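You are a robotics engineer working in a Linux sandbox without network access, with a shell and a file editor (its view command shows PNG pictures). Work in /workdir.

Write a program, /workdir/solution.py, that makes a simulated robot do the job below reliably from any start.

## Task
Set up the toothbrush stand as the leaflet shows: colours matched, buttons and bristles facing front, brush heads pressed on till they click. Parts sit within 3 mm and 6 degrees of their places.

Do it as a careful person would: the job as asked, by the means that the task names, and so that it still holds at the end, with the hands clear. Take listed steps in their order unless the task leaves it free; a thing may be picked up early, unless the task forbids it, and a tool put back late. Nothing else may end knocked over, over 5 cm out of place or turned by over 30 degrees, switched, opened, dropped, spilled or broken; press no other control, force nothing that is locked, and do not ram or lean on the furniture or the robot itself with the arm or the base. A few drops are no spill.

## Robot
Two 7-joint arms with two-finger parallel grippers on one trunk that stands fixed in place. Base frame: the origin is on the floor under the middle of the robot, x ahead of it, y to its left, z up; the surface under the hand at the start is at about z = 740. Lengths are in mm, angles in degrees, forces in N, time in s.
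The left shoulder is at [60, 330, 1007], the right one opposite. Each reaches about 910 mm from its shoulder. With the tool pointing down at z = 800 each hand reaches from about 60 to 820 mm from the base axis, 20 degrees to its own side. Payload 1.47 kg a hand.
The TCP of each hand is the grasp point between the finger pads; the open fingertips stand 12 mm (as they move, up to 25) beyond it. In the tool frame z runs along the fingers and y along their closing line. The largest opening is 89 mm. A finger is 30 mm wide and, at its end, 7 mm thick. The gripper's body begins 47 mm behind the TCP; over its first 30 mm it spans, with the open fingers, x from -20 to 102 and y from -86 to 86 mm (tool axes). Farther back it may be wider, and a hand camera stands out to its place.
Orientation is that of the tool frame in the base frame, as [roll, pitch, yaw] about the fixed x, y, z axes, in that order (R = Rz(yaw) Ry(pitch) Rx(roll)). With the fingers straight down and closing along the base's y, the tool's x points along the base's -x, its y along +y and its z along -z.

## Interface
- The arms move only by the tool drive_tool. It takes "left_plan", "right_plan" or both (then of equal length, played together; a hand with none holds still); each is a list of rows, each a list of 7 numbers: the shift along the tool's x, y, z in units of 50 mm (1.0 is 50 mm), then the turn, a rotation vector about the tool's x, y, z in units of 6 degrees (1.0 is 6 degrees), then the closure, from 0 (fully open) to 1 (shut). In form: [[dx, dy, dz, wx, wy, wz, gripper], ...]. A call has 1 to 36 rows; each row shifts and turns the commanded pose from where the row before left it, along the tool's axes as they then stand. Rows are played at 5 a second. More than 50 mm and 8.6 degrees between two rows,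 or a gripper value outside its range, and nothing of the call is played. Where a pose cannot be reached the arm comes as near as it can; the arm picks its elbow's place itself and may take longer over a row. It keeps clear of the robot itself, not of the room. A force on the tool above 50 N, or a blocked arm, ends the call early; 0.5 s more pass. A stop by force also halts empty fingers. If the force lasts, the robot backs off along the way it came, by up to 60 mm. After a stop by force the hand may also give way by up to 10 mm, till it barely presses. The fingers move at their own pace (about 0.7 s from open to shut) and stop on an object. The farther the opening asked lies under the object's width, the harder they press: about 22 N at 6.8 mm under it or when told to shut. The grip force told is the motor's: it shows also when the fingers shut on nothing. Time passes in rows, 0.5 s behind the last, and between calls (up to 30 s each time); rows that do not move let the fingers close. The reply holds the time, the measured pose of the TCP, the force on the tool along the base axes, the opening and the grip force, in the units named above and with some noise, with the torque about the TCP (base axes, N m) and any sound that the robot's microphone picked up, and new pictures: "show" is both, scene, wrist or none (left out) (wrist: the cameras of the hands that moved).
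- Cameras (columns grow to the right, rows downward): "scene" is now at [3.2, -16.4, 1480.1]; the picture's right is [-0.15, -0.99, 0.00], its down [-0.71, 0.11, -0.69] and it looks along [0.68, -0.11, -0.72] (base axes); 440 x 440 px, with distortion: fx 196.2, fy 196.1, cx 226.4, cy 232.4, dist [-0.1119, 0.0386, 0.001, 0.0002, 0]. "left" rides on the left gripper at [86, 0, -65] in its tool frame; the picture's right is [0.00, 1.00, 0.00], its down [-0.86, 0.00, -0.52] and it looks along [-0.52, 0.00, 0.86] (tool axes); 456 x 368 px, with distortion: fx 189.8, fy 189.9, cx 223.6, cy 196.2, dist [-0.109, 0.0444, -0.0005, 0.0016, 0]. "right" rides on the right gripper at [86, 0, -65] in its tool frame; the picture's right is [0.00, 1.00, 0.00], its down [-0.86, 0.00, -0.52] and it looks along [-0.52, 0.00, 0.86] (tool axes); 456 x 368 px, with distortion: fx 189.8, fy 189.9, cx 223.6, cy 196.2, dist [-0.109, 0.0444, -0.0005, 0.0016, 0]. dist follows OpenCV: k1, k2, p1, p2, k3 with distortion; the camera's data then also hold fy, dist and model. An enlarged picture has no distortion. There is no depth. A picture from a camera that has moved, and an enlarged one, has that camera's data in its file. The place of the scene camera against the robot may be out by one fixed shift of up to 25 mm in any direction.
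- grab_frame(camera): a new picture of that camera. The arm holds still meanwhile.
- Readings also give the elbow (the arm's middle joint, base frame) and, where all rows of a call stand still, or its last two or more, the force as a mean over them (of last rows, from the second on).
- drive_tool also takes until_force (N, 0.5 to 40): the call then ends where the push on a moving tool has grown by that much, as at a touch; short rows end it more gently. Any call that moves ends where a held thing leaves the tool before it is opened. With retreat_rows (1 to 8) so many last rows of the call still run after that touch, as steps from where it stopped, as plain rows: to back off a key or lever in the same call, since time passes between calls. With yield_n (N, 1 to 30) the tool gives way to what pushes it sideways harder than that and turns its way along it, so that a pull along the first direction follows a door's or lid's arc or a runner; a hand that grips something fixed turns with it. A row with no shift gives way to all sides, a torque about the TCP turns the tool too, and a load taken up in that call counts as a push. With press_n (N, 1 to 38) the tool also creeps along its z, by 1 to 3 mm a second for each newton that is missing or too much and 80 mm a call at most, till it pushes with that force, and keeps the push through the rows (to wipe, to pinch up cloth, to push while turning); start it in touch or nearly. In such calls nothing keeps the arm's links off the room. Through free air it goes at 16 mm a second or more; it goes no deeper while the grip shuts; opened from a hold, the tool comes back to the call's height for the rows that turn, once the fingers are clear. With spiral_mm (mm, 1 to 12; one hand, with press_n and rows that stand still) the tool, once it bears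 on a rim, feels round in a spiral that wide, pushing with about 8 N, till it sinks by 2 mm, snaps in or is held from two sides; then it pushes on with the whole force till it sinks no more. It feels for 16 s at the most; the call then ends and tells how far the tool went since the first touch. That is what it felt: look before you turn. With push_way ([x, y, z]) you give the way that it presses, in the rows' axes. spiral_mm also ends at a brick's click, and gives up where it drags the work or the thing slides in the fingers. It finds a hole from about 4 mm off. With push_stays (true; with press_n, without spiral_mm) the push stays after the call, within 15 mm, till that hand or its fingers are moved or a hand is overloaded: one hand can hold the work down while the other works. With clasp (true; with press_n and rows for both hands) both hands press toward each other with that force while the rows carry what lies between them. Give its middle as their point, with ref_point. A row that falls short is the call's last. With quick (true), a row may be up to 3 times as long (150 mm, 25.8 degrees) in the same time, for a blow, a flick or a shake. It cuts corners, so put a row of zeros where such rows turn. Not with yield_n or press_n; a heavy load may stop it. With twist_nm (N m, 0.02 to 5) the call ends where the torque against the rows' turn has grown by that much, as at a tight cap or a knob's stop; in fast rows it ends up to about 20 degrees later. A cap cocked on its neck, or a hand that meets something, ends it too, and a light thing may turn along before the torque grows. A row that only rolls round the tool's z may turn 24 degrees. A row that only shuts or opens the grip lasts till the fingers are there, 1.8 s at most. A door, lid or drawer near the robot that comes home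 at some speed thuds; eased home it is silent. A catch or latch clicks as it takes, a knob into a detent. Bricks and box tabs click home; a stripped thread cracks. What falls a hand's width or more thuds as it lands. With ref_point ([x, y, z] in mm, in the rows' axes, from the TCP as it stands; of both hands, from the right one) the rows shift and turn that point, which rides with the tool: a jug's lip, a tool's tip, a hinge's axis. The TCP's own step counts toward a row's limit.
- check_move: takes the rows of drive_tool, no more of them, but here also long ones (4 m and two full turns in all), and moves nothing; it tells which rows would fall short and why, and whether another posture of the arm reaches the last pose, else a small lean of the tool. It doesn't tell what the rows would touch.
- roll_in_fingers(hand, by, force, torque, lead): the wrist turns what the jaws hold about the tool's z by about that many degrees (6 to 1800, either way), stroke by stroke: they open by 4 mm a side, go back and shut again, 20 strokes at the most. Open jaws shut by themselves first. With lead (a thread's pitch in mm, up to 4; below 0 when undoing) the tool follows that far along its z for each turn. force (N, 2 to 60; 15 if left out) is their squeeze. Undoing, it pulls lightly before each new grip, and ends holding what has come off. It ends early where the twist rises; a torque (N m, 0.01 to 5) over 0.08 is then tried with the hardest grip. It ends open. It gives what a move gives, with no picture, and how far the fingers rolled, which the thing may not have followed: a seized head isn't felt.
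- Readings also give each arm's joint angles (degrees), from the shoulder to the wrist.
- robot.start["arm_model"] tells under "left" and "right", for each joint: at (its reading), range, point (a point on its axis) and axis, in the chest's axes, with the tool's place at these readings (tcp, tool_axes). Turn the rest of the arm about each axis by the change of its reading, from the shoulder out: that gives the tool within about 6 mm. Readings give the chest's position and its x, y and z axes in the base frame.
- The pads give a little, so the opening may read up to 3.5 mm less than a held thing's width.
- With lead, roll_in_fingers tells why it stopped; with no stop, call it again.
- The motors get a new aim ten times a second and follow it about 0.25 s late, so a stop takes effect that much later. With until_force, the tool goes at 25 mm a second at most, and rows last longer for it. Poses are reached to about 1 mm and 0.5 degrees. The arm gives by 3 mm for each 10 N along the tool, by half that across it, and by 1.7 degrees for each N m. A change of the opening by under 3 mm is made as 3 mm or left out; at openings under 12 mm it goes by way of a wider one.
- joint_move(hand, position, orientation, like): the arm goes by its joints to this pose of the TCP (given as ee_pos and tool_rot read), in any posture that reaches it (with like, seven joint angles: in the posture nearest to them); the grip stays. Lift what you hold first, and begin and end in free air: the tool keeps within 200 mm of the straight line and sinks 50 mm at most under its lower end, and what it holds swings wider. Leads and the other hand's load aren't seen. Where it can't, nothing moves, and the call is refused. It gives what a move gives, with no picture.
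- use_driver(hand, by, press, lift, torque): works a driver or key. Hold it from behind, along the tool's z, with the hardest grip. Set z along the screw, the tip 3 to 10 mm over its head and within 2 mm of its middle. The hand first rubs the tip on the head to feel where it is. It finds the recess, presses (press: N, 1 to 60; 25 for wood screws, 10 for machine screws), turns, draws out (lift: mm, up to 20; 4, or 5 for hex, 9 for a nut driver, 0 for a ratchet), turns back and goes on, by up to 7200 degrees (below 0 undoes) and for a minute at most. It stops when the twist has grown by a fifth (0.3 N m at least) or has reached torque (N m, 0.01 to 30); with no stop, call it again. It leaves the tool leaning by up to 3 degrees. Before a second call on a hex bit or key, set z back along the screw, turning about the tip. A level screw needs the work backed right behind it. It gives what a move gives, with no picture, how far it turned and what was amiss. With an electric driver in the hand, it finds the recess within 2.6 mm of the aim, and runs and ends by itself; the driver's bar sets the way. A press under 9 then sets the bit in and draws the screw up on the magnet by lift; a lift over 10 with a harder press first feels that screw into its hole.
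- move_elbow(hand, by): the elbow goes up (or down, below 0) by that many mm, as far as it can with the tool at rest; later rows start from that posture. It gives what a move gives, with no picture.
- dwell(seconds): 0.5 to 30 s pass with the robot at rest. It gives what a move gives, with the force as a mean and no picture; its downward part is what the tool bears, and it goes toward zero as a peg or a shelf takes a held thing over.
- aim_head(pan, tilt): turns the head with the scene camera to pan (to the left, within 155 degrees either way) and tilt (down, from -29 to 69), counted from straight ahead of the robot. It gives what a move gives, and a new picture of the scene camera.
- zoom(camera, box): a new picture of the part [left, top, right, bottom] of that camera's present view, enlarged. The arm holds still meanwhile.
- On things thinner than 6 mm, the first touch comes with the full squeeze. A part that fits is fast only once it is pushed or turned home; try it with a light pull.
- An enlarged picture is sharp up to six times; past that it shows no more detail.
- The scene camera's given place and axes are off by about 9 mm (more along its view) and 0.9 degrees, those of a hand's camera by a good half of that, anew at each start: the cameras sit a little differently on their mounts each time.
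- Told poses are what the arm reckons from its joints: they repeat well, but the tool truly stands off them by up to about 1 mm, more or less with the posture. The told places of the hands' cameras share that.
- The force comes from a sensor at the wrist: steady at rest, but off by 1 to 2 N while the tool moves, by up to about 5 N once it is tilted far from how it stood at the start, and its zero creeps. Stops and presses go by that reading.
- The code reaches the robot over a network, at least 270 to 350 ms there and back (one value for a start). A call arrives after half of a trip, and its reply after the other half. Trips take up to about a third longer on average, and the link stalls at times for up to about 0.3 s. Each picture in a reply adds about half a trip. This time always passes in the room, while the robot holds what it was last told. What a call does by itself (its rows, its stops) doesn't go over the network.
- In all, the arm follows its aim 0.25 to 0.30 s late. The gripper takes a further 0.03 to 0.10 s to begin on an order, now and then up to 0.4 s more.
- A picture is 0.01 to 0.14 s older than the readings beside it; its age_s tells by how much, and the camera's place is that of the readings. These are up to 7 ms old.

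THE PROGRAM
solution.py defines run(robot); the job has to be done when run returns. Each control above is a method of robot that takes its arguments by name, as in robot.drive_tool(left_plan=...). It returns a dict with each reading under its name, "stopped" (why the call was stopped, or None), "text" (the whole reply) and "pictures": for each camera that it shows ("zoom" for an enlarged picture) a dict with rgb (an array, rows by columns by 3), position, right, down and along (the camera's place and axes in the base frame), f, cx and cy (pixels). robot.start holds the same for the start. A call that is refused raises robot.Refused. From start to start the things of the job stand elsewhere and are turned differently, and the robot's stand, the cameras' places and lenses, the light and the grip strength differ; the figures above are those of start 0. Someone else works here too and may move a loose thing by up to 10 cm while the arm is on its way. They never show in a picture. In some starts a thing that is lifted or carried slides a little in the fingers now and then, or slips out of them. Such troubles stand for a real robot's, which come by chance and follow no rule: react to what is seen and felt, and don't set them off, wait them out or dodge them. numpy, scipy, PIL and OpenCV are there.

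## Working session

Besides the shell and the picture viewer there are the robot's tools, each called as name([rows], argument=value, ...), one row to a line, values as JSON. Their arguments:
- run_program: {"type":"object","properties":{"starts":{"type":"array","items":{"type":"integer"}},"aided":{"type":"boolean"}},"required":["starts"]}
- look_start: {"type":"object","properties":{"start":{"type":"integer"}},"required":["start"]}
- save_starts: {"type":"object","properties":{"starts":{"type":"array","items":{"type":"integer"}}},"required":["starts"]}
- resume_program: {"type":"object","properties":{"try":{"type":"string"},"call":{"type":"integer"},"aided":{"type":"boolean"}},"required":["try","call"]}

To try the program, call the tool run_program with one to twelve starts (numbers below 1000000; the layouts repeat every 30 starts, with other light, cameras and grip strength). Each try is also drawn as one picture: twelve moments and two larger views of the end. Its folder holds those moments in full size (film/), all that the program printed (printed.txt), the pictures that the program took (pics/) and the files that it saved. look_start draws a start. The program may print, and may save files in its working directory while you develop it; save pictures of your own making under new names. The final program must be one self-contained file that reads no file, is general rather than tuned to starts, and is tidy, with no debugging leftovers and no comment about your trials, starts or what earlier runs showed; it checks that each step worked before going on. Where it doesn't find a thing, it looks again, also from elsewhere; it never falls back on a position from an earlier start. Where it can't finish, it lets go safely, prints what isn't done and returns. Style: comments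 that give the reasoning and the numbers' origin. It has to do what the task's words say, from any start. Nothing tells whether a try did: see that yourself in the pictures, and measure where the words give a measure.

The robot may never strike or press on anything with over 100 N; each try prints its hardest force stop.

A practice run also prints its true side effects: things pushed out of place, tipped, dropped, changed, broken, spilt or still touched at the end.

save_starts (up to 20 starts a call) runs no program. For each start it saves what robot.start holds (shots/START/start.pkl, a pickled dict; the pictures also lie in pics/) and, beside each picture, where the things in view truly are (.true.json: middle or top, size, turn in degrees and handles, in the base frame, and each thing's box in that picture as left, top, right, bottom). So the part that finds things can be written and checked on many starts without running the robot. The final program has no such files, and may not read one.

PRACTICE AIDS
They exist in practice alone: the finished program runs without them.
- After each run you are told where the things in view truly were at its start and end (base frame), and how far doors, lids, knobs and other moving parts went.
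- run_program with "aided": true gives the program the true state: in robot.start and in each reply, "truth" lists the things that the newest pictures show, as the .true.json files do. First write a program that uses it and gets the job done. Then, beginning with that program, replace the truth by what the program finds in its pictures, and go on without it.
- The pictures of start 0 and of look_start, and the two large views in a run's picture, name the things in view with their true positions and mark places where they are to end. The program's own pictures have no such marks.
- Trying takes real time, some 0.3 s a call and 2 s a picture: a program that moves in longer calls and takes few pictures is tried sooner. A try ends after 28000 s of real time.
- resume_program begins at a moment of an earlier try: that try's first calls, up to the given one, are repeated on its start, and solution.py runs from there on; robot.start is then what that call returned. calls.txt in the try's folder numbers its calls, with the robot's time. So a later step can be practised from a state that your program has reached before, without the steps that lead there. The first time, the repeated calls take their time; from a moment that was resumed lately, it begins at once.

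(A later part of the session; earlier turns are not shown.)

```bash
cd /workdir; cat dev/rec.py dev/drop.py dev/lib.py dev/lg.py dev/sm.py dev/show.py dev/plansim.py resume.py edit.py build.py; ls runs | tail -15; ls runs/020_start5
```

```text
import pickle as _pickle, time as _time, traceback as _tb, copy as _copy, re as _re
np.set_printoptions(suppress=True,linewidth=200,precision=2)
_VIEWS=[]; _STATES=[]; _LOG=open('log.txt','w'); _G=dict(n=0,depth=0,truth=[],t=0,job=None)
def L(*a): print('  '*_G['depth']+' '.join(str(x) for x in a),file=_LOG,flush=True)
import builtins as _bi
def print(*a,**k):
    if 'file' in k: return _bi.print(*a,**k)
    L('PRINT',*a)
    if str(a[0]).startswith(('Not done','The tooth')): _bi.print(*a)
def six(p): return None if p is None else np.r_[p[:3,3],rotation_of(p)]
def _state():
    j=_G['job']
    return dict(stand=j.stand,parts=[(p.pose,p.sure,p.faced,p.done,p.upset,p.found,p.latched) for p in j.parts],arms=[(a.mount,a.bias,j.parts.index(a.load) if a.load else None,a.held,a.tool,a.aim,a.opening,a.centring,a.offset.copy(),a.white.copy()) for a in j.arms])
_oldinit=View.__init__
def _init(self,picture,arm):
    _oldinit(self,picture,arm); self.n=len(_VIEWS)
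    _VIEWS.append(dict(pic={**picture,'rgb':cv2.imencode('.png',picture['rgb'])[1]},side=arm.side,tool=arm.tool.copy(),opening=arm.opening,mount=arm.mount.copy(),bias=arm.bias,white=arm.white.copy(),state=_state(),truth=_G['truth'],call=_G['n']))
    L('view',self.n,'call',_G['n'])
View.__init__=_init
def _save(**kw):
    j=_G['job']; _pickle.dump(dict(views=_VIEWS,mounts={a.side:a.mount for a in j.arms},stand=j.stand,final=_state(),states=_STATES,**kw),open('rec.pkl','wb'))
class _Proxy:
    def __init__(s,r): s.r=r; s.start=r.start; s.Refused=r.Refused
    def __getattr__(s,name):
        def call(**kw):
            _G['n']+=1
            if _G['n']>_G.get('calls',850): raise RuntimeError('too many calls')
            out=getattr(s.r,name)(**kw)
            _G['t']=out.get('t',_G['t'])
            if out.get('truth'):
                t=out['truth']; _G['truth']=t['things'] if isinstance(t,dict) else t
            if name=='check_move':
                if 'fall short' in out['text']: L('#',_G['n'],'check:',out['text'][:200].replace('\n',' | '))
            elif name!='zoom':
                side=kw.get('hand') or ('left' if 'left_plan' in kw else 'right')
                opts={k:v for k,v in kw.items() if k in('until_force','press_n','spiral_mm')}
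                extra=[l for l in out['text'].split('\n') if not _re.match(r'(t:|left_|right_|left joints|right joints|chest|head pan|stopped|truth|$)',l)]
                L('#',_G['n'],'t',_G['t'],name[:5],side[0],len(kw.get(side+'_plan',[])),opts or '',np.array(out[side+'_ee_pos']),'F',np.array(out[side+'_force']),'w',out[side+'_gripper_width'],_re.sub(r'\(\w+ hand\): the force on the tool changed.*|; the commanded.*','',out['stopped'] or ''),' | '.join(extra)[:300])
            return out
        return call
_NAMES={'pan':'drip pan','tube':'paste tube','timer':'sand timer','beaker':'beaker','handle':'toothbrush handle','ring':'name ring','head':'brush head','hood':'bristle hood'}
def _true(part,pose):
    if pose is None or not _G['truth']: return ''
    key=_NAMES[type(part).__name__.lower()]; c=carry(pose,part.middle)
    ts=[t for t in _G['truth'] if key in t['name'] and 'centre' in t]
    if not ts: return 'true: -'
    t=min(ts,key=lambda t:norm(np.array(t['centre'])-c))
    return 'mine-true %s dyaw %.1f tilt %s'%(c-t['centre'],wrap(yaw_of(pose)-t['yaw']-90),t['tilt'])
def _fmt(x):
    if isinstance(x,np.ndarray) and x.shape==(4,4): return str(six(x))
    if isinstance(x,Part): return x.name
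    if isinstance(x,Arm): return x.side
    if isinstance(x,View): return 'v%d'%x.n
    if isinstance(x,(list,tuple)): return '('+','.join(_fmt(y) for y in x[:5])+')'
    if isinstance(x,float): return '%.2f'%x
    return str(x)[:60]
def _trace(name,args=True,after=None):
    old=getattr(Job,name)
    def new(self,*a,**k):
        L('>',name,*([_fmt(x) for x in a] if args else [_fmt(x) for x in a if isinstance(x,(Part,Arm))])); _G['depth']+=1; t0=_time.process_time()
        try: out=old(self,*a,**k)
        except Exception as e:
            _G['depth']-=1; L('<',name,'RAISED',repr(e)); raise
        _G['depth']-=1; dt=_time.process_time()-t0
        extra=after(self,*a) if after else ''
        if out is not None or extra or dt>3: L('<',name,_fmt(out),extra,'cpu %.1f'%dt if dt>1 else '')
        return out
    setattr(Job,name,new)
def _pp(self,part,*a,**k):
    return '' if part.pose is None else 'pose %s yaw %.1f f%.2f %s'%(six(part.pose),yaw_of(part.pose),part.found*part.sure,_true(part,part.pose))
def _rel(self,part,*a):
    return '' if part.pose is None else 'off seat %s | off home %s'%(six(inverse(self.seat(part))@part.pose),six(inverse(self.stand@part.home)@part.pose))
for _n,_a,_f in (('install',1,None),('find',1,None),('survey',1,None),('seek',0,_pp),('confirm',0,_pp),('approach',0,None),('pick',0,lambda s,arm,*a:'held %s'%six(arm.held)),
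        ('in_hand',0,lambda s,arm,v,*a:'held %s %s'%(six(arm.held),_true(arm.load,v.tool@arm.held))),('aim_at_seat',0,None),('insert',0,None),('click',0,None),('release',0,None),('at_home',0,_rel),('plan',0,None),
        ('calibrate',1,lambda s,arm:'mount %s bias %s stand %s centring %.2f'%(six(arm.mount),six(arm.bias),six(s.stand),arm.centring[1,3])),('stand_up',0,None),('put_aside',0,None),('check',0,None),('review',0,None),('twist',0,None),('push_home',0,None),('recover',0,None),('inspect',0,None),('close_look',0,None),('all_in_place',0,None),('ground',0,_pp),('set_down',0,None),('straighten',0,None),('look_at_stand',0,lambda s,arm:str(six(s.stand)))):
    if hasattr(Job,_n): _trace(_n,_a,_f)
_oldfit=fit
def fit(*a,**k):
    pose,found=_oldfit(*a,**k); _G['found']=found
    if _G.get('fits'): L('fit',six(inverse(a[1])@pose),'%.2f'%found)
    return pose,found
def _loud(name):
    old=getattr(Job,name)
    def new(self,*a,**k):
        was=_G.get('fits'); _G['fits']=1
        try: return old(self,*a,**k)
        finally: _G['fits']=was
    setattr(Job,name,new)
_loud('aim_at_seat'); _loud('confirm')
_oldjob=Job.__init__
def _jinit(self,robot): _G['job']=self; _oldjob(self,_Proxy(robot))
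Job.__init__=_jinit
_oldinstall=Job.install
def _install(self,part):
    if part.done: return
    _STATES.append((part.name,_G['n'],_state(),[(a.closure,{k:v for k,v in a.lens.items() if k!='rgb'}) for a in self.arms])); return _oldinstall(self,part)
Job.install=_install
_oldsurvey=Job.survey
def _survey(self,*a):
    _G['surveys']=_G.get('surveys',0)+1
    if _G['surveys']>_G.get('max',12): raise RuntimeError('too many surveys')
    return _oldsurvey(self,*a)
Job.survey=_survey
def _verdict(robot):
    t=robot.grab_frame(camera='scene').get('truth')
    if not t: return
    T=[x for x in (t['things'] if isinstance(t,dict) else t) if 'centre' in x]; j=_G['job']
    W={'Pan':(-10,0,753),'Tube':(64,86,826),'Timer':(64,26,806),'Beaker':(64,-54,819),'Handle':(0,0,840),'Ring':(0,0,895.5),'Head':(-2,0,934),'Hood':(-4,0,960.5)}
    rows=[]
    for p in j.parts:
        k=type(p).__name__; w=np.array(W[k],float); w[1]+=HANDLE_HOLES.get(p.name.split()[0],0); w=carry(j.stand,w-(0,0,781))
        ts=[x for x in T if _NAMES[k.lower()] in x['name']]
        if not ts: rows.append((p,None,None)); continue
        x=min(ts,key=lambda x:norm(x['centre']-w)); rows.append((p,x['centre']-w,x))
    off=np.median([r[1] for r in rows if r[1] is not None and norm(r[1])<8] or [np.zeros(3)],0)*(1,1,0); bad=[]
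    for p,e,x in rows:
        if e is None: bad.append(p.name+' unseen'); continue
        yaw=wrap(x['yaw']+90-yaw_of(j.stand),p.alike) if p.period else 0
        if norm(e-off)>2.4 or abs(yaw)>4.5 or x['tilt']>4.5: bad.append('%s %s yaw %.0f tilt %s'%(p.name,np.round(e-off),yaw,x['tilt']))
    L('VERDICT','; '.join(bad) or 'OK')
_oldrun=globals().get('run')
def run(robot):
    try: _oldrun(robot)
    except Exception as e: _bi.print(repr(e)); L(_tb.format_exc())
    try: _verdict(robot)
    except Exception as e: L('verdict failed',repr(e))
    _save(); L('cpu',_time.process_time(),'t',_G['t'])
_G['calls']=1400; _G['max']=36
_oldtravel=Job.travel
def _travel(self,arm,goal):
    p=arm.load
    if p and not hasattr(p,'tested'):
        p.tested=True
        rng=np.random.default_rng([int(abs(self.robot.start['right_ee_pos'][0])*10),self.parts.index(p),_SEED])
        if rng.random()<_RATES[type(p).__name__] and _G.get('drops',0)<_MOST:
            _G['drops']=_G.get('drops',0)+1; _G['drop']=int(2+rng.random()**1.5*26)
    try: return _oldtravel(self,arm,goal)
    finally: _G['drop']=None
Job.travel=_travel
_olddrive=Arm.drive
def _drive(self,rows,**o):
    k=_G.get('drop')
    if k is not None and self.load and len(rows)>3:
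        k=min(k,len(rows)-3); _G['drop']=None; L('DEV DROP',self.load.name,'row',k,'of',len(rows))
        rows=[list(r) for r in rows[:k+3]]
        for r in rows[k:k+2]: r[6]=max(0,1-(self.opening+8)/FULL_OPENING)
        rows+=[[0.0]*6+[1.0]]*4
    return _olddrive(self,rows,**o)
Arm.drive=_drive
_SEED=1; _MOST=4
_RATES=dict(Pan=.3,Tube=.35,Timer=.3,Beaker=.3,Handle=.15,Ring=.2,Head=.25,Hood=.25)
import glob,sys,pickle,time
sys.path.insert(0,'/workdir'); sys.path.insert(0,'/workdir/dev')
for _p in sorted(glob.glob('/workdir/src/*.py')): exec(compile(open(_p).read(),_p,'exec'))
from montage import montage
from truth import truth
np.set_printoptions(suppress=True,precision=2,linewidth=200)
class FakeArm:
    def __init__(s,side): s.side=side; s.load=None; s.mount=np.eye(4); s.bias=np.eye(4); s.centring=np.eye(4); s.offset=np.zeros(3); s.white=np.array([1.08,1,.92])
    read=Arm.read
def old_views(run,arms):
    out=[]
    for s in pickle.load(open(f'/workdir/runs/{run}_start4/shots.pkl','rb')):
        a=arms[s['hand']]; a.read(s['r']); v=View(s['pic'],a); v.tag=s['tag']; out.append(v)
    return out
def draw(view,items,others=(),k=2,text=''):
    im=cv2.resize((np.clip(view.rgb,0,1)**.75*255).astype(np.uint8)[...,::-1].copy(),None,fx=k,fy=k,interpolation=cv2.INTER_CUBIC)
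    for pieces,pose in items:
        o=Outline(pieces,pose,view,others)
        for p in view.pixels(o.points,o.local): cv2.circle(im,tuple(np.round(((p+.5)*k-.5)*16).astype(int)),16,(0,255,255),-1,cv2.LINE_AA,4)
    cv2.putText(im,text,(3,18),0,.6,(255,255,0),2)
    return im
def six(p): return np.r_[p[:3,3],rotation_of(p)]
class FakeRobot:
    Refused=KeyError
    def __init__(s,n=4): s.start=pickle.load(open(f'/workdir/shots/{n}/start.pkl','rb'))
def load(run,final_mount=True):
    d=pickle.load(open(sorted(glob.glob(f'/workdir/runs/{run}*/rec.pkl')+glob.glob(f'/workdir/runs/{run}/rec.pkl'),key=len)[0],'rb'))
    sc=Scene(FakeRobot()) if 'Job' not in globals() else Job(FakeRobot())
    arms={a.side:a for a in sc.arms}; V=[]
    for h in arms: arms[h].mount=d['mounts'][h]
    sc.stand=d['stand']
    for h,a in arms.items():
        if 'white' in d['views'][0]: continue
        a.white=np.ones(3); ws=[]
        for r in [r for r in d['views'][1:18] if r['side']==h][:5]:
            a.tool=r['tool']; a.bias=d['views'][17]['state']['arms'][int(h=='left')][1]; a.opening=r['opening']
            v=View({**r['pic'],'rgb':cv2.imdecode(r['pic']['rgb'],1)},a)
            w=np.median(sample(v.rgb,v.pixels(carry(d['views'][17]['state']['stand'],PLAIN_SPOTS))),0); ws.append(w/w.mean())
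        a.white=np.mean(ws,0) if ws else np.array([1.08,1,.92])
    for r in d['views']:
        a=arms[r['side']]; a.white=r.get('white',a.white)
        if 'white' not in r: r['tool']=placed_at(r['tool'],r['tool'][:3,3]+carry(r['bias'],r['pic']['position'])-carry(r['tool']@inverse(r['state']['arms'][int(r['side']=='left')][7]) if len(r['state']['arms'][0])>7 else r['tool'],CAMERA_PLACE))
        a=arms[r['side']]; a.tool=r['tool']; a.bias=r.get('bias',np.eye(4)); a.opening=r['opening']; a.load=r['state']['arms'][int(r['side']=='left')][2] is not None
        v=View({**r['pic'],'rgb':cv2.imdecode(r['pic']['rgb'],1)},a); v.n=len(V); V.append(v)
    return sc,V,d
def restore(sc,st):
    sc.stand=st['stand']
    for p,s in zip(sc.parts,st['parts']): p.pose,p.sure,p.faced,p.done,p.upset,p.found,p.latched=(*s,1.0,False)[:7]
    for a,s in zip(sc.arms,st['arms']):
        a.mount,a.bias,l,a.held,a.tool,a.aim,a.opening=s[:7]; a.load=None if l is None else sc.parts[l]
def show(run,ns,cols=2,width=700,overlay=True,out='tmp/t.png'):
    sc,V,d=load(run); ims=[]
    for n in ns:
        v=V[n]; st=d['views'][n]['state']
        nxt=d['views'][n+1]['state'] if n+1<len(V) else d['final']
        restore(sc,nxt if overlay=='after' else st)
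        for a in sc.arms: a.mount=d['mounts'][a.side]
        items=[(p.pieces,p.pose) for p in sc.placed()]+[(sc.top,sc.stand)]
        if v.arm.load: items.append((v.arm.load.pieces,v.tool@v.arm.held))
        im=draw(v,items if overlay else [],[([STAND_BODY],sc.stand)],k=2,text=''); f=f'/tmp/v{n}.png'; cv2.imwrite(f,im); ims.append(f)
    import subprocess; subprocess.run(['python3','/workdir/montage.py','/workdir/'+out,str(cols),str(width)]+ims)
"""lg.py RUN regex_start [n lines] [drop regex]: condensed log"""
import sys,glob,re
f=glob.glob(f'/workdir/runs/{sys.argv[1]}*/log.txt')[0]
L=open(f).read().split('\n')
k=int(sys.argv[5]) if len(sys.argv)>5 else 0
i=[i for i,l in enumerate(L) if re.search(sys.argv[2],l)][k]
drop=sys.argv[4] if len(sys.argv)>4 and sys.argv[4] else r'^\s*# \d+ t [\d.]+ (drive|joint) . \d+  \[[^\]]*\] F \[[^\]]*\] w [\d.]+\s*$|> (at_home|confirm|ground|in_hand|all_in|plan|seek|push_home|insert|aim_at|pick|release|approach)|< (ground|all_in|approach True|plan|pick|aim_at|push_home True)'
out=[]
for l in L[i:]:
    if re.search(drop,l): continue
    l=re.sub(r'pose \[[^\]]*\] ','',l); l=re.sub(r'\s+',' ',l.strip()).replace('[ ','[').replace("'until_force': ",'uf').replace("handle's brush ",'')
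    out.append(l[:150])
    if len(out)>=int(sys.argv[3]): break
print('\n'.join(out))
"""sm.py RUN...: one-line summaries"""
import sys,glob,re
for run in sys.argv[1:]:
  for f in sorted(glob.glob(f'/workdir/runs/{run}*/log.txt')):
    L=open(f).read().split('\n'); out=[]; cur=None
    for l in L:
        m=re.match(r'> (install|review) (.*)',l)
        if m and m.group(1)=='install':
            n=m.group(2).replace("handle's brush ",'').replace('name ','').split(); cur=[n[0][0]+n[-1][:4] if len(n)>1 and n[0] in('green','pink','blue') else n[-1][:4]]; out.append(cur)
        if cur is None: continue
        for k,t in (('< push_home False','x'),('> twist','t'),('> survey','S'),('> stand_up','U'),('> close_look','c'),('> put_aside','A'),('PRINT',''),('> recover','R'),('heard: snap','*'),('thud','#'),('> pick','p'),('DEV DROP','D')):
            if k in l: cur.append(t)
    cal=[re.search(r'centring (\S+)',l).group(1) for l in L if 'centring' in l]
    n=max([int(x) for x in re.findall(r'# (\d+) t','\n'.join(L))]+[0])
    print(f.split('/')[-2],n,' '.join(c[0]+':'+''.join(c[1:]) for c in out if c[1:] not in (['p'],['p','*','t'])),'||',' '.join(l[:300] for l in L if l.startswith(('VERDICT','Runtime','PRINT Not'))))
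from lib import *
a=sys.argv; show(a[1],[int(x) for x in a[2].split(',')],int(a[3]) if len(a)>3 else 2,int(a[4]) if len(a)>4 else 700,{'0':False,'1':True,'2':'after'}[a[5] if len(a)>5 else '1'])
from lib import *
KIND={'Pan':'drip pan','Tube':'paste tube','Timer':'sand timer','Beaker':'beaker','Handle':'toothbrush handle','Ring':'name ring','Head':'brush head','Hood':'bristle hood'}
def setup(n):
    job=Job(FakeRobot(n)); T=truth(n)
    hs=sorted([t for t in T if 'toothbrush handle' in t['name']],key=lambda t:t['centre'][1])
    job.stand=shift(round((hs[1]['centre'][0]-(0 if n<3 else 88.6-0)-(98 if n<3 else 0)-26.4)/50)*50+26.4,round((hs[1]['centre'][1]-255)/50)*50-35.6,781)
    used=set()
    for p in job.parts:
        ts=sorted([t for t in T if KIND[type(p).__name__] in t['name'] and id(t) not in used],key=lambda t:t['centre'][1])
        t=ts[0]; used.add(id(t))
        R=turn(z=t['yaw']+90); c=np.array(t['centre'])-carry(R,p.middle)
        p.pose=placed_at(R,c); p.sure=p.faced=True
    for a in job.arms: a.can_follow=lambda *g:True; a.joints[2]=0; a.tool=a.aim=a.park.copy()
    job.make_way=lambda arm:None
    return job
if __name__=='__main__':
  for n in map(int,sys.argv[1].split(',')):
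    job=setup(n); out=[]
    for p in job.parts:
        c=job.plan_home(p)
        if c is None: out.append(p.name+' NONE')
        else:
            arm,g,goal=c; pick=p.pose@g; place=goal@g
            tilt=180-lean_of(pick); tilt*=np.sign(pick[2,0])*-1 if tilt>1 else 1
            out.append('%s:%s y%d/%d t%d s%d/%d r%d/%d'%(p.name[0]+p.name.split()[-1][:4],arm.side[0],yaw_of(pick),yaw_of(place),round(tilt),arm.stretch(placed_at(pick,(*pick[:2,3],945))),arm.stretch(shift(z=35)@place),arm.roll(pick),arm.roll(place)))
            if len(sys.argv)>2:
                arm.aim=pick; arm.load=p; arm.held=inverse(g); arm.opening=p.width; p.sure=False; t0=time.time()
                r=job.route(arm,shift(*-(p.travel+GAP)*job.way(p))@place,low=True)
                out[-1]=out[-1].split()[0]+' %.1fs '%(time.time()-t0)+'>'.join('%d,%d,%d'%(*(q[:2,3]-job.stand[:2,3]),job.lowest(p.pieces,q@arm.held)-740) for q in r[:-1])+'\n'
                arm.load=None; p.sure=True; arm.aim=arm.park
            p.pose=goal
        p.done=True
    print(n,job.stand[:2,3],' | '.join(out))
"""resume.py RUN 'part name' [extra dev files]: builds a solution.py that resumes at that part; prints the call number"""
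import sys,pickle,base64,subprocess,glob
d=pickle.load(open(glob.glob(f'/workdir/runs/{sys.argv[1]}*/rec.pkl')[0],'rb'))
name,n,st,ex=[s for s in d['states'] if sys.argv[2] in s[0]][0]
open('/workdir/dev/_resume.py','w').write(f'''
import base64 as _b64
_ST,_EX=_pickle.loads(_b64.b64decode({base64.b64encode(pickle.dumps((st,ex)))!r}))
_arminit=Arm.__init__
def _ainit(self,robot,side):
    robot.start.setdefault('pictures',{{}})[side]=dict(_EX[int(side=='left')][1],rgb=np.zeros((368,456,3))); _arminit(self,robot,side)
Arm.__init__=_ainit
def _prepare(self):
    self.stand=_ST['stand']; _G['n']={n}
    for p,s in zip(self.parts,_ST['parts']): p.pose,p.sure,p.faced,p.done,p.upset,p.found,p.latched=(*s,1.0,False)[:7]
    for a,s,e in zip(self.arms,_ST['arms'],_EX):
        a.mount,a.bias,l,a.held,a.tool,a.aim,a.opening=s[:7]; a.closure=e[0]; a.centring=s[7]; a.offset,a.white=s[8:10]
Job.prepare=_prepare
''')
subprocess.run(['python3','/workdir/build.py','dev/rec.py','dev/_resume.py']+sys.argv[3:]); print(name,'call',n)
def sub(f,a,b,c=1):
    f='/workdir/'+f; s=open(f).read(); assert a in s,(f,a); open(f,'w').write(s.replace(a,b,c))
def between(f,a,b,new):
    f='/workdir/'+f; s=open(f).read(); i=s.index(a); j=s.index(b,i) if b else len(s); open(f,'w').write(s[:i]+new+s[j:])
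import sys,glob
parts=sorted(glob.glob('/workdir/src/*.py'))+['/workdir/'+a for a in sys.argv[1:]]
open('/workdir/solution.py','w').write('\n\n\n'.join(open(p).read().strip('\n') for p in parts)+'\n')
019_start2
019_start4
019_start5
019_start6
019_start7
019_start8
019_start9
020_start0
020_start1
020_start10
020_start12
020_start14
020_start2
020_start3
020_start5
calls.txt
film
film.png
log.txt
pics
printed.txt
rec.pkl
solution.py
```

```bash
cd /workdir/dev; export OMP_NUM_THREADS=1; python3 lg.py 020_start0 'install blue handle' 45 '> (at_home|confirm|ground|in_hand|all_in|plan|seek|push_home|insert|aim_at|pick|release|approach)|< (ground|all_in)|fit'; echo ------; python3 lg.py 020_start5 'install pink handle' 70
```

```text
> install blue handle
< at_home False off seat [98.18 224.74 -19.17 0. -0.01 -21.28] | off home [98.18 224.74 -19.17 0. -0.01 -21.28]
< plan (left,[0. 0. 115.85 -46.59 173.87 0. ],[576.15 38.95 763. -0. -0. 0.14])
# 248 t 495.0 drive l 11 [675.5 263. 943.5] F [0.1 0.1 0. ] w 40.0
view 57 call 249
# 251 t 497.5 drive l 3 [675.4 262.6 939.2] F [0. 0.3 0.1] w 40.0
view 58 call 252
< confirm True yaw -24.2 f0.87 mine-true [-1. 1.53 0.46] dyaw -0.2 tilt 0
< approach True
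# 253 t 499.2 drive l 1 [675.5 262.2 934.6] F [0. 0.1 0.1] w 40.0
# 254 t 504.0 drive l 19 {uf4} [675.1 261.6 860.5] F [0. -0.1 0.2] w 40.0
# 255 t 505.6 drive l 2 [675. 261.7 860.6] F [-0.1 -0.1 0.1] w 26.0
< pick None held [0.48 0.53 117.03 46.57 -173.7 0.42]
DEV DROP blue handle row 15 of 18
# 257 t 512.5 drive l 22 [577.5 38.4 910.1] F [-0.2 0.2 0.1] w 0.0 heard: thud
PRINT blue handle: the held thing left the tool
> recover
# 258 t 513.6 drive r 1 [348.5 -450.5 1090.9] F [0. 0.1 0. ] w 66.8 heard: thud, thud
# 259 t 515.1 drive l 2 [577.5 38.4 910.1] F [-0.2 0.2 0.1] w 16.0
# 260 t 516.6 drive l 3 [576.9 38.4 944. ] F [0. 0. 0.] w 16.0
> find blue handle
> survey 0.19 72.37 0
# 262 t 518.7 drive l 4 [561.8 32.1 1014.1] F [-0.3 0.2 0.1] w 16.0
view 59 call 263
# 265 t 523.3 drive l 14 [582.9 22.6 1013.2] F [-0.2 0. -0.1] w 16.0
view 60 call 266
# 268 t 528.2 drive l 14 [592.1 43.5 1014.1] F [-0.3 0.2 -0.2] w 16.0
view 61 call 269
< confirm True yaw -0.0 f0.82 mine-true [-0.43 2.41 -2.36] dyaw -1.0 tilt 0
< confirm True yaw -1.7 f0.76 mine-true [0.36 1.8 -0.33] dyaw -2.7 tilt 0
< confirm True yaw 10.4 f0.87 mine-true [-0.59 2.18 -1.53] dyaw 179.4 tilt 0
< seek None yaw -0.0 f0.00 mine-true [-0.12 73.32 30.51] dyaw -1.0 tilt 0
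< seek None yaw -0.0 f0.00 mine-true [-0.12 73.32 30.51] dyaw -1.0 tilt 0 cpu 1.2
< seek None yaw -0.0 f0.00 mine-true [-0.12 73.32 30.51] dyaw -1.0 tilt 0 cpu 4.1
< survey None cpu 5.8
> survey -70 0 0
# 270 t 539.3 drive l 20 [349.9 449.1 1079.7] F [0.1 0. -0.1] w 16.0
# 272 t 544.3 drive r 14 [491.8 -30.2 1014.3] F [-0.2 0. 0. ] w 66.8
view 62 call 273
# 275 t 549.0 drive r 14 [511.8 -19.9 1015. ] F [0. 0.1 0. ] w 66.8
view 63 call 276
# 278 t 553.9 drive r 14 [521.8 -40.1 1014.5] F [-0.3 0. -0.1] w 66.8
view 64 call 279
< seek None yaw -0.0 f0.00 mine-true [-0.12 73.32 30.51] dyaw -1.0 tilt 0
< seek None yaw -0.0 f0.00 mine-true [-0.12 73.32 30.51] dyaw -1.0 tilt 0
------
> install pink handle
< at_home False off seat [89.16 210.51 -19.05 -0.01 -0.01 14.87] | off home [89.16 210.51 -19.05 -0.01 -0.01 14.87]
view 40 call 175
view 41 call 178
fit [-0.81 -0.26 0.71 -0. 0. 0.18] 0.99
< confirm True yaw 15.1 f0.99 mine-true [-0.06 -0.84 0.66] dyaw 0.1 tilt 0
# 180 t 349.6 drive l 20 {uf4} [614.4 274.4 860. ] F [-0.4 0. 0.3] w 39.6
DEV DROP pink handle row 5 of 27
PRINT pink handle: the held thing left the tool
> recover
> find pink handle
> survey 20.00 151.69 0
view 42 call 189
view 43 call 192
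view 44 call 195
fit [0.26 -0.47 -0.25 0.01 -0.01 -3.24] 0.87
< confirm True yaw -26.3 f0.87 mine-true [0.64 -0.44 0.06] dyaw -1.3 tilt 0
fit [0.09 -0.5 0.69 0. 0. 0. ] 0.86
< confirm True yaw -0.0 f0.86 mine-true [0.55 -0.42 -2.59] dyaw -0.0 tilt 0
fit [0.14 0.26 0.77 0. 0. 0. ] 0.80
< confirm True yaw 0.0 f0.80 mine-true [0.6 -0.33 -2.19] dyaw 0.0 tilt 0
fit [0.08 -0.01 -0.8 0. -0. 1.28] 0.91
< confirm True yaw -0.8 f0.91 mine-true [1.44 -0.42 -0.1 ] dyaw -0.8 tilt 0
fit [0.07 -0.44 -0.54 0. 0. -2.94] 0.83
< confirm True yaw -1.2 f0.83 mine-true [1.42 -0.55 0.17] dyaw -1.2 tilt 0
fit [0.18 -0.25 -0.1 0. -0. -0.07] 0.92
< confirm True yaw -1.3 f0.92 mine-true [1.25 -0.58 -0.7 ] dyaw -1.3 tilt 0
< seek None yaw 15.2 f0.00 mine-true [27.43 20.63 90.31] dyaw 16.2 tilt 90
< seek None yaw 15.2 f0.00 mine-true [27.43 20.63 90.31] dyaw 16.2 tilt 90
< seek None yaw 179.4 f0.61 mine-true [1.63 -0.57 0.62] dyaw -179.6 tilt 90 cpu 3.5
< survey None cpu 5.0
< find None cpu 5.0
> close_look pink handle
view 45 call 198
view 46 call 201
< seek None yaw 179.4 f0.00 mine-true [1.63 -0.57 0.62] dyaw -179.6 tilt 90
< seek None yaw 179.7 f0.75 mine-true [1.24 -0.51 0.42] dyaw -179.3 tilt 90
< seek None yaw 179.7 f0.75 mine-true [1.24 -0.51 0.42] dyaw -179.3 tilt 90 cpu 3.3
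fit [0.01 -0. -0.06 0. 0.01 -0.15] 0.75
< confirm True yaw 179.6 f0.75 mine-true [1.31 -0.5 0.4 ] dyaw -179.4 tilt 90
< close_look None cpu 4.6
> stand_up pink handle
< stand_up RAISED Setback('it lies where no grip has room')
PRINT pink handle: it lies where no grip has room
> recover
> stand_up pink handle
< stand_up RAISED Setback('it lies where no grip has room')
PRINT pink handle: it lies where no grip has room
> recover
> stand_up pink handle
< stand_up RAISED Setback('it lies where no grip has room')
PRINT pink handle: it lies where no grip has room
> recover
> stand_up pink handle
< stand_up RAISED Setback('it lies where no grip has room')
PRINT pink handle: it lies where no grip has room
> recover
> stand_up pink handle
< stand_up RAISED Setback('it lies where no grip has room')
PRINT pink handle: it lies where no grip has room
> recover
> stand_up pink handle
< stand_up RAISED Setback('it lies where no grip has room')
PRINT pink handle: it lies where no grip has room
> recover
> stand_up pink handle
< stand_up RAISED Setback('it lies where no grip has room')
PRINT pink handle: it lies where no grip has room
> recover
< install None cpu 11.9
```

View /workdir/runs/020_start0/film.png

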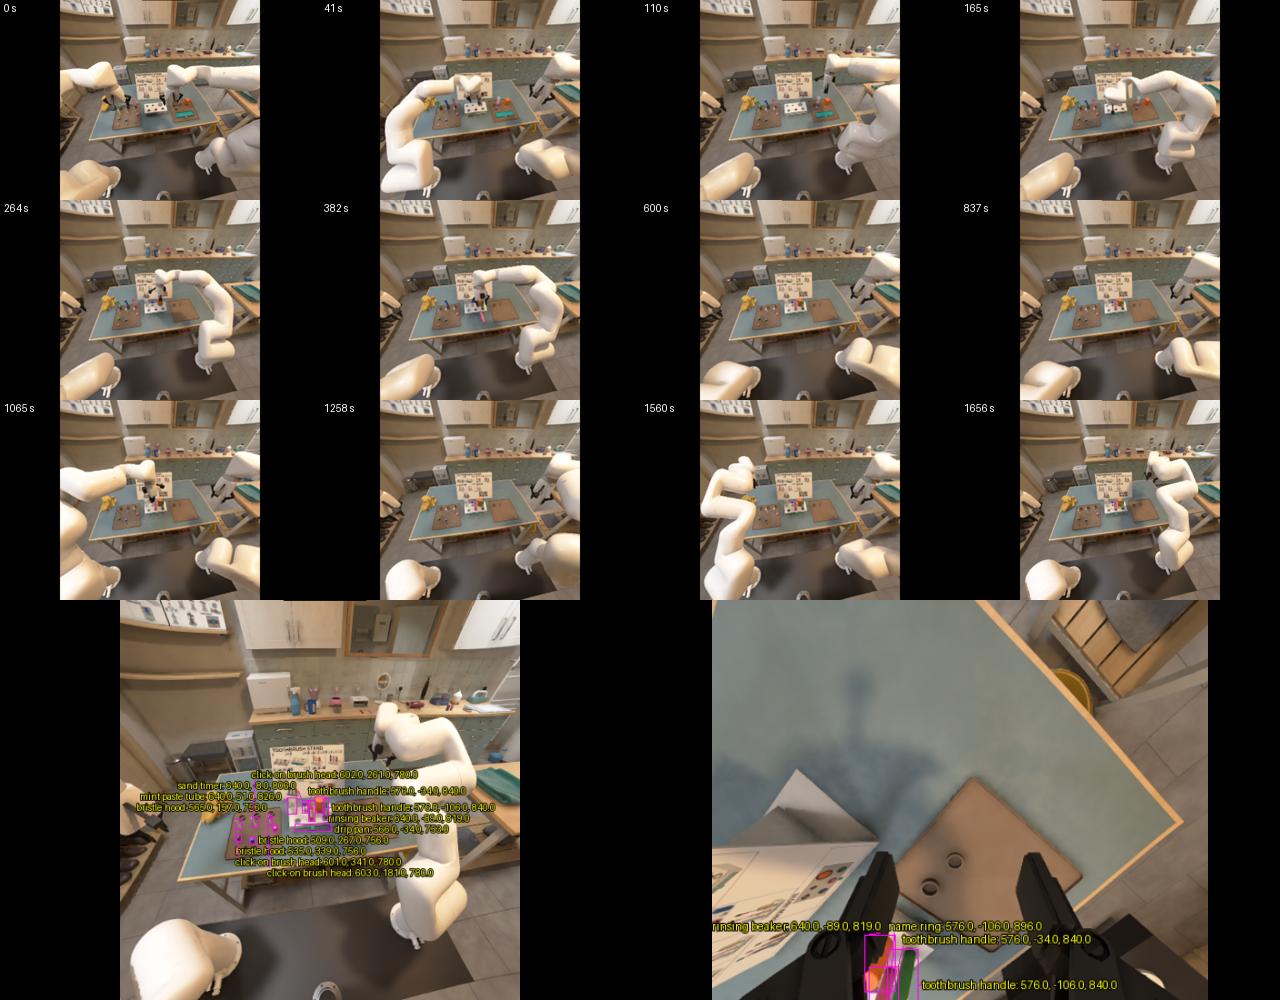

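```bash
cd /workdir/dev; export OMP_NUM_THREADS=1; python3 lg.py 020_start12 'install paste tube' 260 '^\s*# \d+ t [\d.]+ (drive|joint) . \d+  \[[^\]]*\] F \[[^\]]*\] w [\d.]+\s*$|> (at_home|confirm|ground|in_hand|all_in|plan|seek|push_home|insert|aim_at|pick|release|approach)|< (ground|all_in|approach True|plan|pick|aim_at|push_home True|confirm True|seek None.*f0.00|survey|find|close_look)|fit|^\s*view' | head -150
```

```text
> install paste tube
< at_home False off seat [1.44 -337.18 -18.43 -0.01 -0. 166.99] | off home [1.44 -337.18 -18.43 -0.01 -0. 166.99]
# 169 t 322.1 drive r 13 {uf4} [541.1 -235.3 854.1] F [0.2 0.1 0.1] w 35.2
DEV DROP paste tube row 15 of 36
PRINT paste tube: the arm fell short
> recover
> find paste tube
> survey -90.00 -214.76 0
< seek None yaw -130.0 f0.91 mine-true [-0.68 0.97 0.28] dyaw 180.0 tilt 95 cpu 7.4
> close_look paste tube
< seek None yaw -130.2 f0.87 mine-true [-2.15 -1.05 -0.67] dyaw 179.8 tilt 95
< seek None yaw -130.2 f0.87 mine-true [-2.15 -1.05 -0.67] dyaw 179.8 tilt 95 cpu 1.8
> stand_up paste tube
# 198 t 389.9 drive r 11 {uf4} [378.5 -268.1 771.4] F [-0.5 -0.1 1.2] w 44.9 stopped in row 11
> set_down right
< in_hand None held [26.95 -0.51 52.05 -0.19 -134.87 -0.58] mine-true [-0.65 0.7 -0.29] dyaw 175.8 tilt 1
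# 205 t 412.0 drive r 15 {uf2.5} [322.5 17.6 796.8] F [0. 0.5 0.6] w 33.1 stopped in row 14
< set_down None cpu 4.6
< stand_up None cpu 4.8
> close_look paste tube
< at_home False off seat [-200.42 -86.32 -22.52 -0.01 -0.02 174.99] | off home [-200.42 -86.32 -22.52 -0.01 -0.02 174.99]
# 224 t 444.7 drive l 14 {uf4} [339.6 15.5 851.4] F [-0.3 0.2 -0.2] w 36.1
< in_hand None held [-0.43 0.15 111.46 126.96 127.4 0.02] mine-true [7.97 -1.81 20.84] dyaw -6.0 tilt 41
# 232 t 462.0 drive l 23 {uf4.0} [540.2 101.4 886.5] F [-0.3 0. -0.2] w 4.8 stopped in row 12
# 233 t 465.8 drive l 15 {uf4.0} [540.2 104.2 872. ] F [-0.2 0.2 0.5] w 4.8
< confirm False yaw -0.0 f0.00 mine-true [12.7 -50.65 43.98] dyaw -95.0 tilt 69
< release RAISED Setback('it did not stay')
PRINT paste tube: it did not stay
> recover
> find paste tube
> survey 20.00 88.37 0
< seek None yaw -84.9 f0.89 mine-true [-0.58 1.43 -0.28] dyaw -179.9 tilt 69 cpu 7.0
> close_look paste tube
< seek None yaw -85.2 f0.84 mine-true [-0.86 1.01 -0.19] dyaw 179.8 tilt 69 cpu 2.0
> stand_up paste tube
# 260 t 533.4 drive r 15 {uf4} [528.8 164.1 798.3] F [0.2 0.1 0.3] w 45.5 right hand out of reach, approached as far as the arm can: row 13 (row 13: j
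< stand_up RAISED Setback('the fingers met something')
PRINT paste tube: the fingers met something
> recover
# 261 t 535.0 drive r 10 [529.8 163.1 844.7] F [0.1 0.4 0.4] w 45.5 right hand out of reach, approached as far as the arm can: row 4 (row 4: joint 1 a
> find paste tube
> survey 20.00 197.77 0
# 263 t 537.1 drive r 21 [531.7 162.2 866.1] F [0.1 0.3 0.6] w 45.5 right hand out of reach, approached as far as the arm can: row 1 (row 1: joint 1 a
> survey -10 290 0
# 264 t 538.2 drive r 20 [532.2 161. 881.5] F [0.2 0.5 0.4] w 45.5 right hand out of reach, approached as far as the arm can: row 1 (row 1: joint 1 at
> survey -70 0 0
# 265 t 539.3 drive r 20 [533. 160.5 893.7] F [0.2 0.3 0.5] w 45.5 right hand out of reach, approached as far as the arm can: row 1 (row 1: joint 1 at
> survey 170 420 0
# 266 t 540.4 drive r 20 [534.1 158.6 904.7] F [0.1 0.3 0.5] w 45.5 right hand out of reach, approached as far as the arm can: row 1 (row 1: joint 1 a
> survey -100 480 0
# 267 t 541.4 drive r 20 [534.9 157.6 914.8] F [0.1 0.3 1.1] w 45.5 right hand out of reach, approached as far as the arm can: row 1 (row 1: joint 1 a
> survey -10 -290 0
> straighten right
# 268 t 542.6 drive r 19 [536.1 157.1 925.6] F [0.4 -0.1 0.6] w 45.5 right hand out of reach, approached as far as the arm can: row 1 (row 1: joint 1 
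< straighten RAISED Setback('the arm fell short')
> survey 170 -420 0
> straighten right
# 269 t 543.7 drive r 19 [537.7 154.8 935.6] F [-0.1 0.1 0.4] w 45.5 right hand out of reach, approached as far as the arm can: row 1 (row 1: joint 1 
< straighten RAISED Setback('the arm fell short')
> survey -100 -480 0
> straighten right
> survey 20.00 197.77 1
< seek None yaw -85.4 f0.86 mine-true [-0.46 1.58 -1.1 ] dyaw 179.6 tilt 69 cpu 8.5
> close_look paste tube
< seek None yaw -85.3 f0.83 mine-true [-0.58 1.18 -0.16] dyaw 179.7 tilt 69 cpu 1.8
> stand_up paste tube
# 302 t 626.1 drive l 15 {uf4} [525.9 166.2 787.2] F [-1.3 -0.3 1.2] w 44.9
> set_down left
< in_hand None held [-30.26 0.18 47.15 164.92 4.86 67.86] mine-true [-1.41 0.16 0.32] dyaw -178.6 tilt 0
# 308 t 640.5 drive l 14 {uf2.5} [370.4 -22.9 795.3] F [-0.1 -0.6 -0.3] w 33.1 stopped in row 12
> close_look paste tube
< at_home False off seat [-167.77 -135.33 -23.09 0. 0. 90.93] | off home [-167.77 -135.33 -23.09 0. 0. 90.93]
# 327 t 676.6 drive r 13 {uf4} [372. -34.7 851.7] F [0.2 0.3 0.5] w 35.6
< in_hand None held [-0.48 -0.06 115.96 127.3 127.08 0.04] mine-true [-0.67 1.29 0.93] dyaw 0.3 tilt 0
# 335 t 693.9 drive r 23 {uf4.0} [540. 101.8 880.2] F [0.2 0.3 0.8] w 11.3 stopped in row 23
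< at_home True off seat [0.38 0.1 0.28 0.01 0.04 -0.85] | off home [0.38 0.1 0.28 0.01 0.04 -0.85]
< install None cpu 69.1
> install sand timer
< at_home False off seat [-76.83 -325.74 -20.11 -0. 0.01 -0.08] | off home [-76.83 -325.74 -20.11 -0. 0.01 -0.08]
# 347 t 707.9 drive r 8 {uf4} [462.7 -284.5 836.4] F [0.3 0.3 0.5] w 38.4
DEV DROP sand timer row 26 of 29
PRINT sand timer: the held thing left the tool
> recover
> find sand timer
> survey 20.00 25.76 0
< seek None yaw -0.4 f0.97 mine-true [-0.31 1.58 -0.39] dyaw 179.6 tilt 90
> close_look sand timer
< seek None yaw -0.7 f0.89 mine-true [-0.36 1.33 -0.32] dyaw 179.3 tilt 90
> stand_up sand timer
< stand_up RAISED Setback('it lies where no grip has room')
PRINT sand timer: it lies where no grip has room
> recover
> stand_up sand timer
< stand_up RAISED Setback('it lies where no grip has room')
PRINT sand timer: it lies where no grip has room
> recover
> stand_up sand timer
< stand_up RAISED Setback('it lies where no grip has room')
PRINT sand timer: it lies where no grip has room
> recover
> stand_up sand timer
< stand_up RAISED Setback('it lies where no grip has room')
PRINT sand timer: it lies where no grip has room
> recover
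> stand_up sand timer
< stand_up RAISED Setback('it lies where no grip has room')
PRINT sand timer: it lies where no grip has room
> recover
> stand_up sand timer
< stand_up RAISED Setback('it lies where no grip has room')
PRINT sand timer: it lies where no grip has room
> recover
> stand_up sand timer
< stand_up RAISED Setback('it lies where no grip has room')
PRINT sand timer: it lies where no grip has room
> recover
< install None cpu 3.8
> install beaker
< at_home False off seat [-16.45 -303.91 -37.36 -0.01 -0. -0.08] | off home [-16.45 -303.91 -37.36 -0.01 -0. -0.08]
# 393 t 791.8 drive r 10 {uf4} [522.9 -342.1 811. ] F [0.3 0.2 0.3] w 69.7
< in_hand None held [1.16 -0.32 67.03 -127.38 127.13 0.36] mine-true [-0.93 1.63 -0.08] dyaw 3.2 tilt 0
# 401 t 807.6 drive r 14 {uf4.0} [539.5 -37.1 848.6] F [0.3 0.2 0.9] w 52.0 stopped in row 14
< at_home True off seat [0.65 0.3 0.23 -0.03 0. 30.02] | off home [0.65 0.3 0.23 -0.03 0. 30.02]
> install green handle
< at_home False off seat [89.26 441.95 -19.08 -0. -0. 28.69] | off home [89.26 441.95 -19.08 -0. -0. 28.69]
# 414 t 829.7 drive l 19 {uf4} [565. 385.5 859. ] F [-1.2 0.1 0.2] w 40.0
< in_hand None held [0.24 -0.58 115.16 16.15 -179.23 -0.5 ] mine-true [-1.44 0.92 -0.46] dyaw -0.4 tilt 0
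# 422 t 851.0 drive l 23 {uf4.0} [476.7 -56.9 877.7] F [-1.2 -0.1 0. ] w 25.5 stopped in row 23
> check green handle
< at_home True off seat [0.08 0.41 0.69 -0.2 0.02 -0.6 ] | off home [0.08 0.41 0.69 -0.2 0.02 -0.6 ]
< at_home True off seat [0.08 0.41 0.69 -0.2 0.02 -0.6 ] | off home [0.08 0.41 0.69 -0.2 0.02 -0.6 ]
< install None cpu 3.1
> install pink handle
< at_home False off seat [89.6 210.55 -18.63 -0. -0.02 14.22] | off home [89.6 210.55 -18.63 -0. -0.02 14.22]
# 437 t 870.2 drive l 20 {uf4} [564.3 224.9 859.8] F [-1.3 0.2 -0.2] w 39.6
< in_hand None held [15.47 0.03 115.81 45.09 -165.93 -3.26] mine-true [-1.21 0.96 -1.04] dyaw -0.9 tilt 0
# 445 t 888.1 drive l 23 {uf4.0} [475.8 14.8 879.2] F [-1.5 0.5 -0.2] w 26.0 stopped in row 23
> check pink handle
< at_home True off seat [0.05 0.52 0.87 -0.18 0.01 -0.55] | off home [0.05 0.52 0.87 -0.18 0.01 -0.55]
< at_home True off seat [0.05 0.52 0.87 -0.18 0.01 -0.55] | off home [0.05 0.52 0.87 -0.18 0.01 -0.55]
> install blue handle
< at_home False off seat [89.73 218.51 -18.91 0.01 -0.01 -23.45] | off home [89.73 218.51 -18.91 0.01 -0.01 -23.45]
# 460 t 911.3 drive l 19 {uf4} [565.6 306.2 860.4] F [-1.3 0. -0.3] w 40.0
DEV DROP blue handle row 21 of 24
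PRINT blue handle: the arm fell short
> recover
> put_aside left
> set_down left
# 466 t 925.6 drive l 12 [421.5 58.5 920. ] F [2.9 3.4 7.4] w 4.4 stopped in row 7 (left hand): the force on the tool passed its limit at 61 N (the re
< set_down RAISED Setback('stopped in row 7 (left hand): the force on the tool passed its limit at 61 N (the readings are from after the stop); the co
```

```bash
cd /workdir/dev; export OMP_NUM_THREADS=1; grep -nE '# (22[3-9]|23[0-5]) t|# 4(5[89]|6[0-9]|7[0-9]) t|# 1(69|7[0-5]) t' ../runs/020_start12/log.txt | cut -c1-260; grep -n -A14 '# 227 t' ../runs/020_start12/log.txt | cut -c1-200
```

```text
303:    # 169 t 322.1 drive r 13 {'until_force': 4} [ 541.1 -235.3  854.1] F [0.2 0.1 0.1] w 35.2  
304:    # 170 t 323.8 drive r 2  [ 541.3 -235.5  854.9] F [0.5 0.1 0.4] w 13.1  
307:  # 172 t 329.9 drive r 22  [ 414.8 -113.6  890.9] F [ 0.3 -0.4  0.2] w 2.1  
308:  # 173 t 331.9 drive r 6  [ 357.3 -200.   890.6] F [ 0.5  0.4 -0.1] w 2.1  
311:    # 174 t 333.7 drive r 2  [ 357.3 -200.1  890.6] F [0.2 0.3 0. ] w 17.9  
312:    # 175 t 335.4 drive r 4  [ 357.  -200.5  946.6] F [0.3 0.1 0.1] w 17.9  
413:    # 223 t 441.1 drive l 1  [339.7  15.2 903.6] F [-0.2  0.3 -0.1] w 36.1  
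414:    # 224 t 444.7 drive l 14 {'until_force': 4} [339.6  15.5 851.4] F [-0.3  0.2 -0.2] w 36.1  
415:    # 225 t 446.4 drive l 2  [339.6  15.5 851.5] F [-0.3  0.3  0. ] w 13.1  
417:  # 227 t 455.1 drive l 35  [539.4 102.  903.9] F [-0.2  0.1 -0.6] w 5.3  
433:    # 229 t 456.8 drive l 1  [539.4 102.  900.2] F [-0.4  0.5 -0.4] w 4.8  
434:    # 230 t 457.8 drive l 1  [539.5 101.7 897.5] F [-0.3  0.4 -0.3] w 4.8  
435:    # 231 t 458.9 drive l 1  [540.1 102.  895. ] F [-0.3  0.5  0.1] w 4.8  
437:      # 232 t 462.0 drive l 23 {'until_force': 4.0} [540.2 101.4 886.5] F [-0.3  0.  -0.2] w 4.8 stopped in row 12  
438:      # 233 t 465.8 drive l 15 {'until_force': 4.0} [540.2 104.2 872. ] F [-0.2  0.2  0.5] w 4.8  
441:    # 234 t 467.5 drive l 2  [540.  103.2 872. ] F [-0.3  0.1 -0.1] w 26.9  
442:    # 235 t 469.1 drive l 4  [539.7 103.8 928.5] F [ 0.   0.  -0.3] w 26.9  
1025:    # 459 t 906.7 drive l 1  [565.3 305.5 934.1] F [-1.4  0.  -0.4] w 40.0  
1026:    # 460 t 911.3 drive l 19 {'until_force': 4} [565.6 306.2 860.4] F [-1.3  0.  -0.3] w 40.0  
1027:    # 461 t 913.1 drive l 2  [565.5 306.1 860.4] F [-1.2  0.  -0.2] w 26.0  
1030:  # 463 t 922.1 drive l 28  [478.3  86.6 922.2] F [-3.1  1.7 19. ] w 4.4  
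1033:    # 464 t 923.1 drive r 1  [ 351.1 -450.8 1091.4] F [ 0.1 -0.2  0.4] w 70.4  
1036:        # 466 t 925.6 drive l 12  [421.5  58.5 920. ] F [2.9 3.4 7.4] w 4.4 stopped in row 7 (left hand): the force on the tool passed its limit at 61 N (the readings are from after the stop) stops so far: 1, the hardest at 61 N
1040:    # 467 t 928.1 drive l 2  [422.4  58.2 920.3] F [-1.1 -0.1 -0.5] w 20.0  stops so far: 1, the hardest at 61 N
1041:    # 468 t 929.3 drive l 2  [416.7  56.5 939.3] F [-1.3 -0.1 -0.3] w 20.0  stops so far: 1, the hardest at 61 N
1044:      # 470 t 935.9 drive l 27  [ 408.1   50.3 1010. ] F [-1.1 -0.2 -0.3] w 20.0  stops so far: 1, the hardest at 61 N
1046:      # 473 t 940.3 drive l 14  [ 429.9   42.2 1011.2] F [-1.1 -0.1 -0.5] w 20.0  stops so far: 1, the hardest at 61 N
1048:      # 476 t 944.7 drive l 14  [ 439.3   62.9 1012.3] F [-1.  -0.2 -0.4] w 20.0  stops so far: 1, the hardest at 61 N
1065:      # 479 t 958.9 drive l 25  [ 390.2    9.3 1012.1] F [-1.1 -0.1 -0.4] w 20.0  stops so far: 1, the hardest at 61 N
417:  # 227 t 455.1 drive l 35  [539.4 102.  903.9] F [-0.2  0.1 -0.6] w 5.3  
418-  > insert left paste tube
419-    > aim_at_seat left paste tube
420-      view 53 call 228
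421-      > in_hand left
422-        fit [-0.12  0.09  0.81  0.04  0.08  0.  ] 0.12
423-        fit [-0.09 -0.07  2.1  -0.02  0.03 -0.01] 0.10
424-        fit [-0.07  0.    2.19  0.01  0.03 -0.  ] 0.14
425-        fit [-0.06  0.11 -1.7   0.04  0.01 -0.01] 0.12
426-        fit [ 0.02 -0.23  2.3  -0.32  0.01 -0.  ] 0.13
427-        fit [-0.11 -0.15  2.47  0.12  0.1   0.02] 0.14
428-        fit [-0.09 -0.03  1.21 -0.11  0.05 -0.  ] 0.14
429-        fit [-0.04  2.13  2.42  1.35  0.03  0.  ] 0.17
430-      < in_hand None held [ -0.43   0.15 111.46 126.96 127.4    0.02] mine-true [ 7.97 -1.81 20.84] dyaw -6.0 tilt 41 
431-      fit [ 0.67  0.23 -0.01  0.   -0.    0.01] 0.88
```

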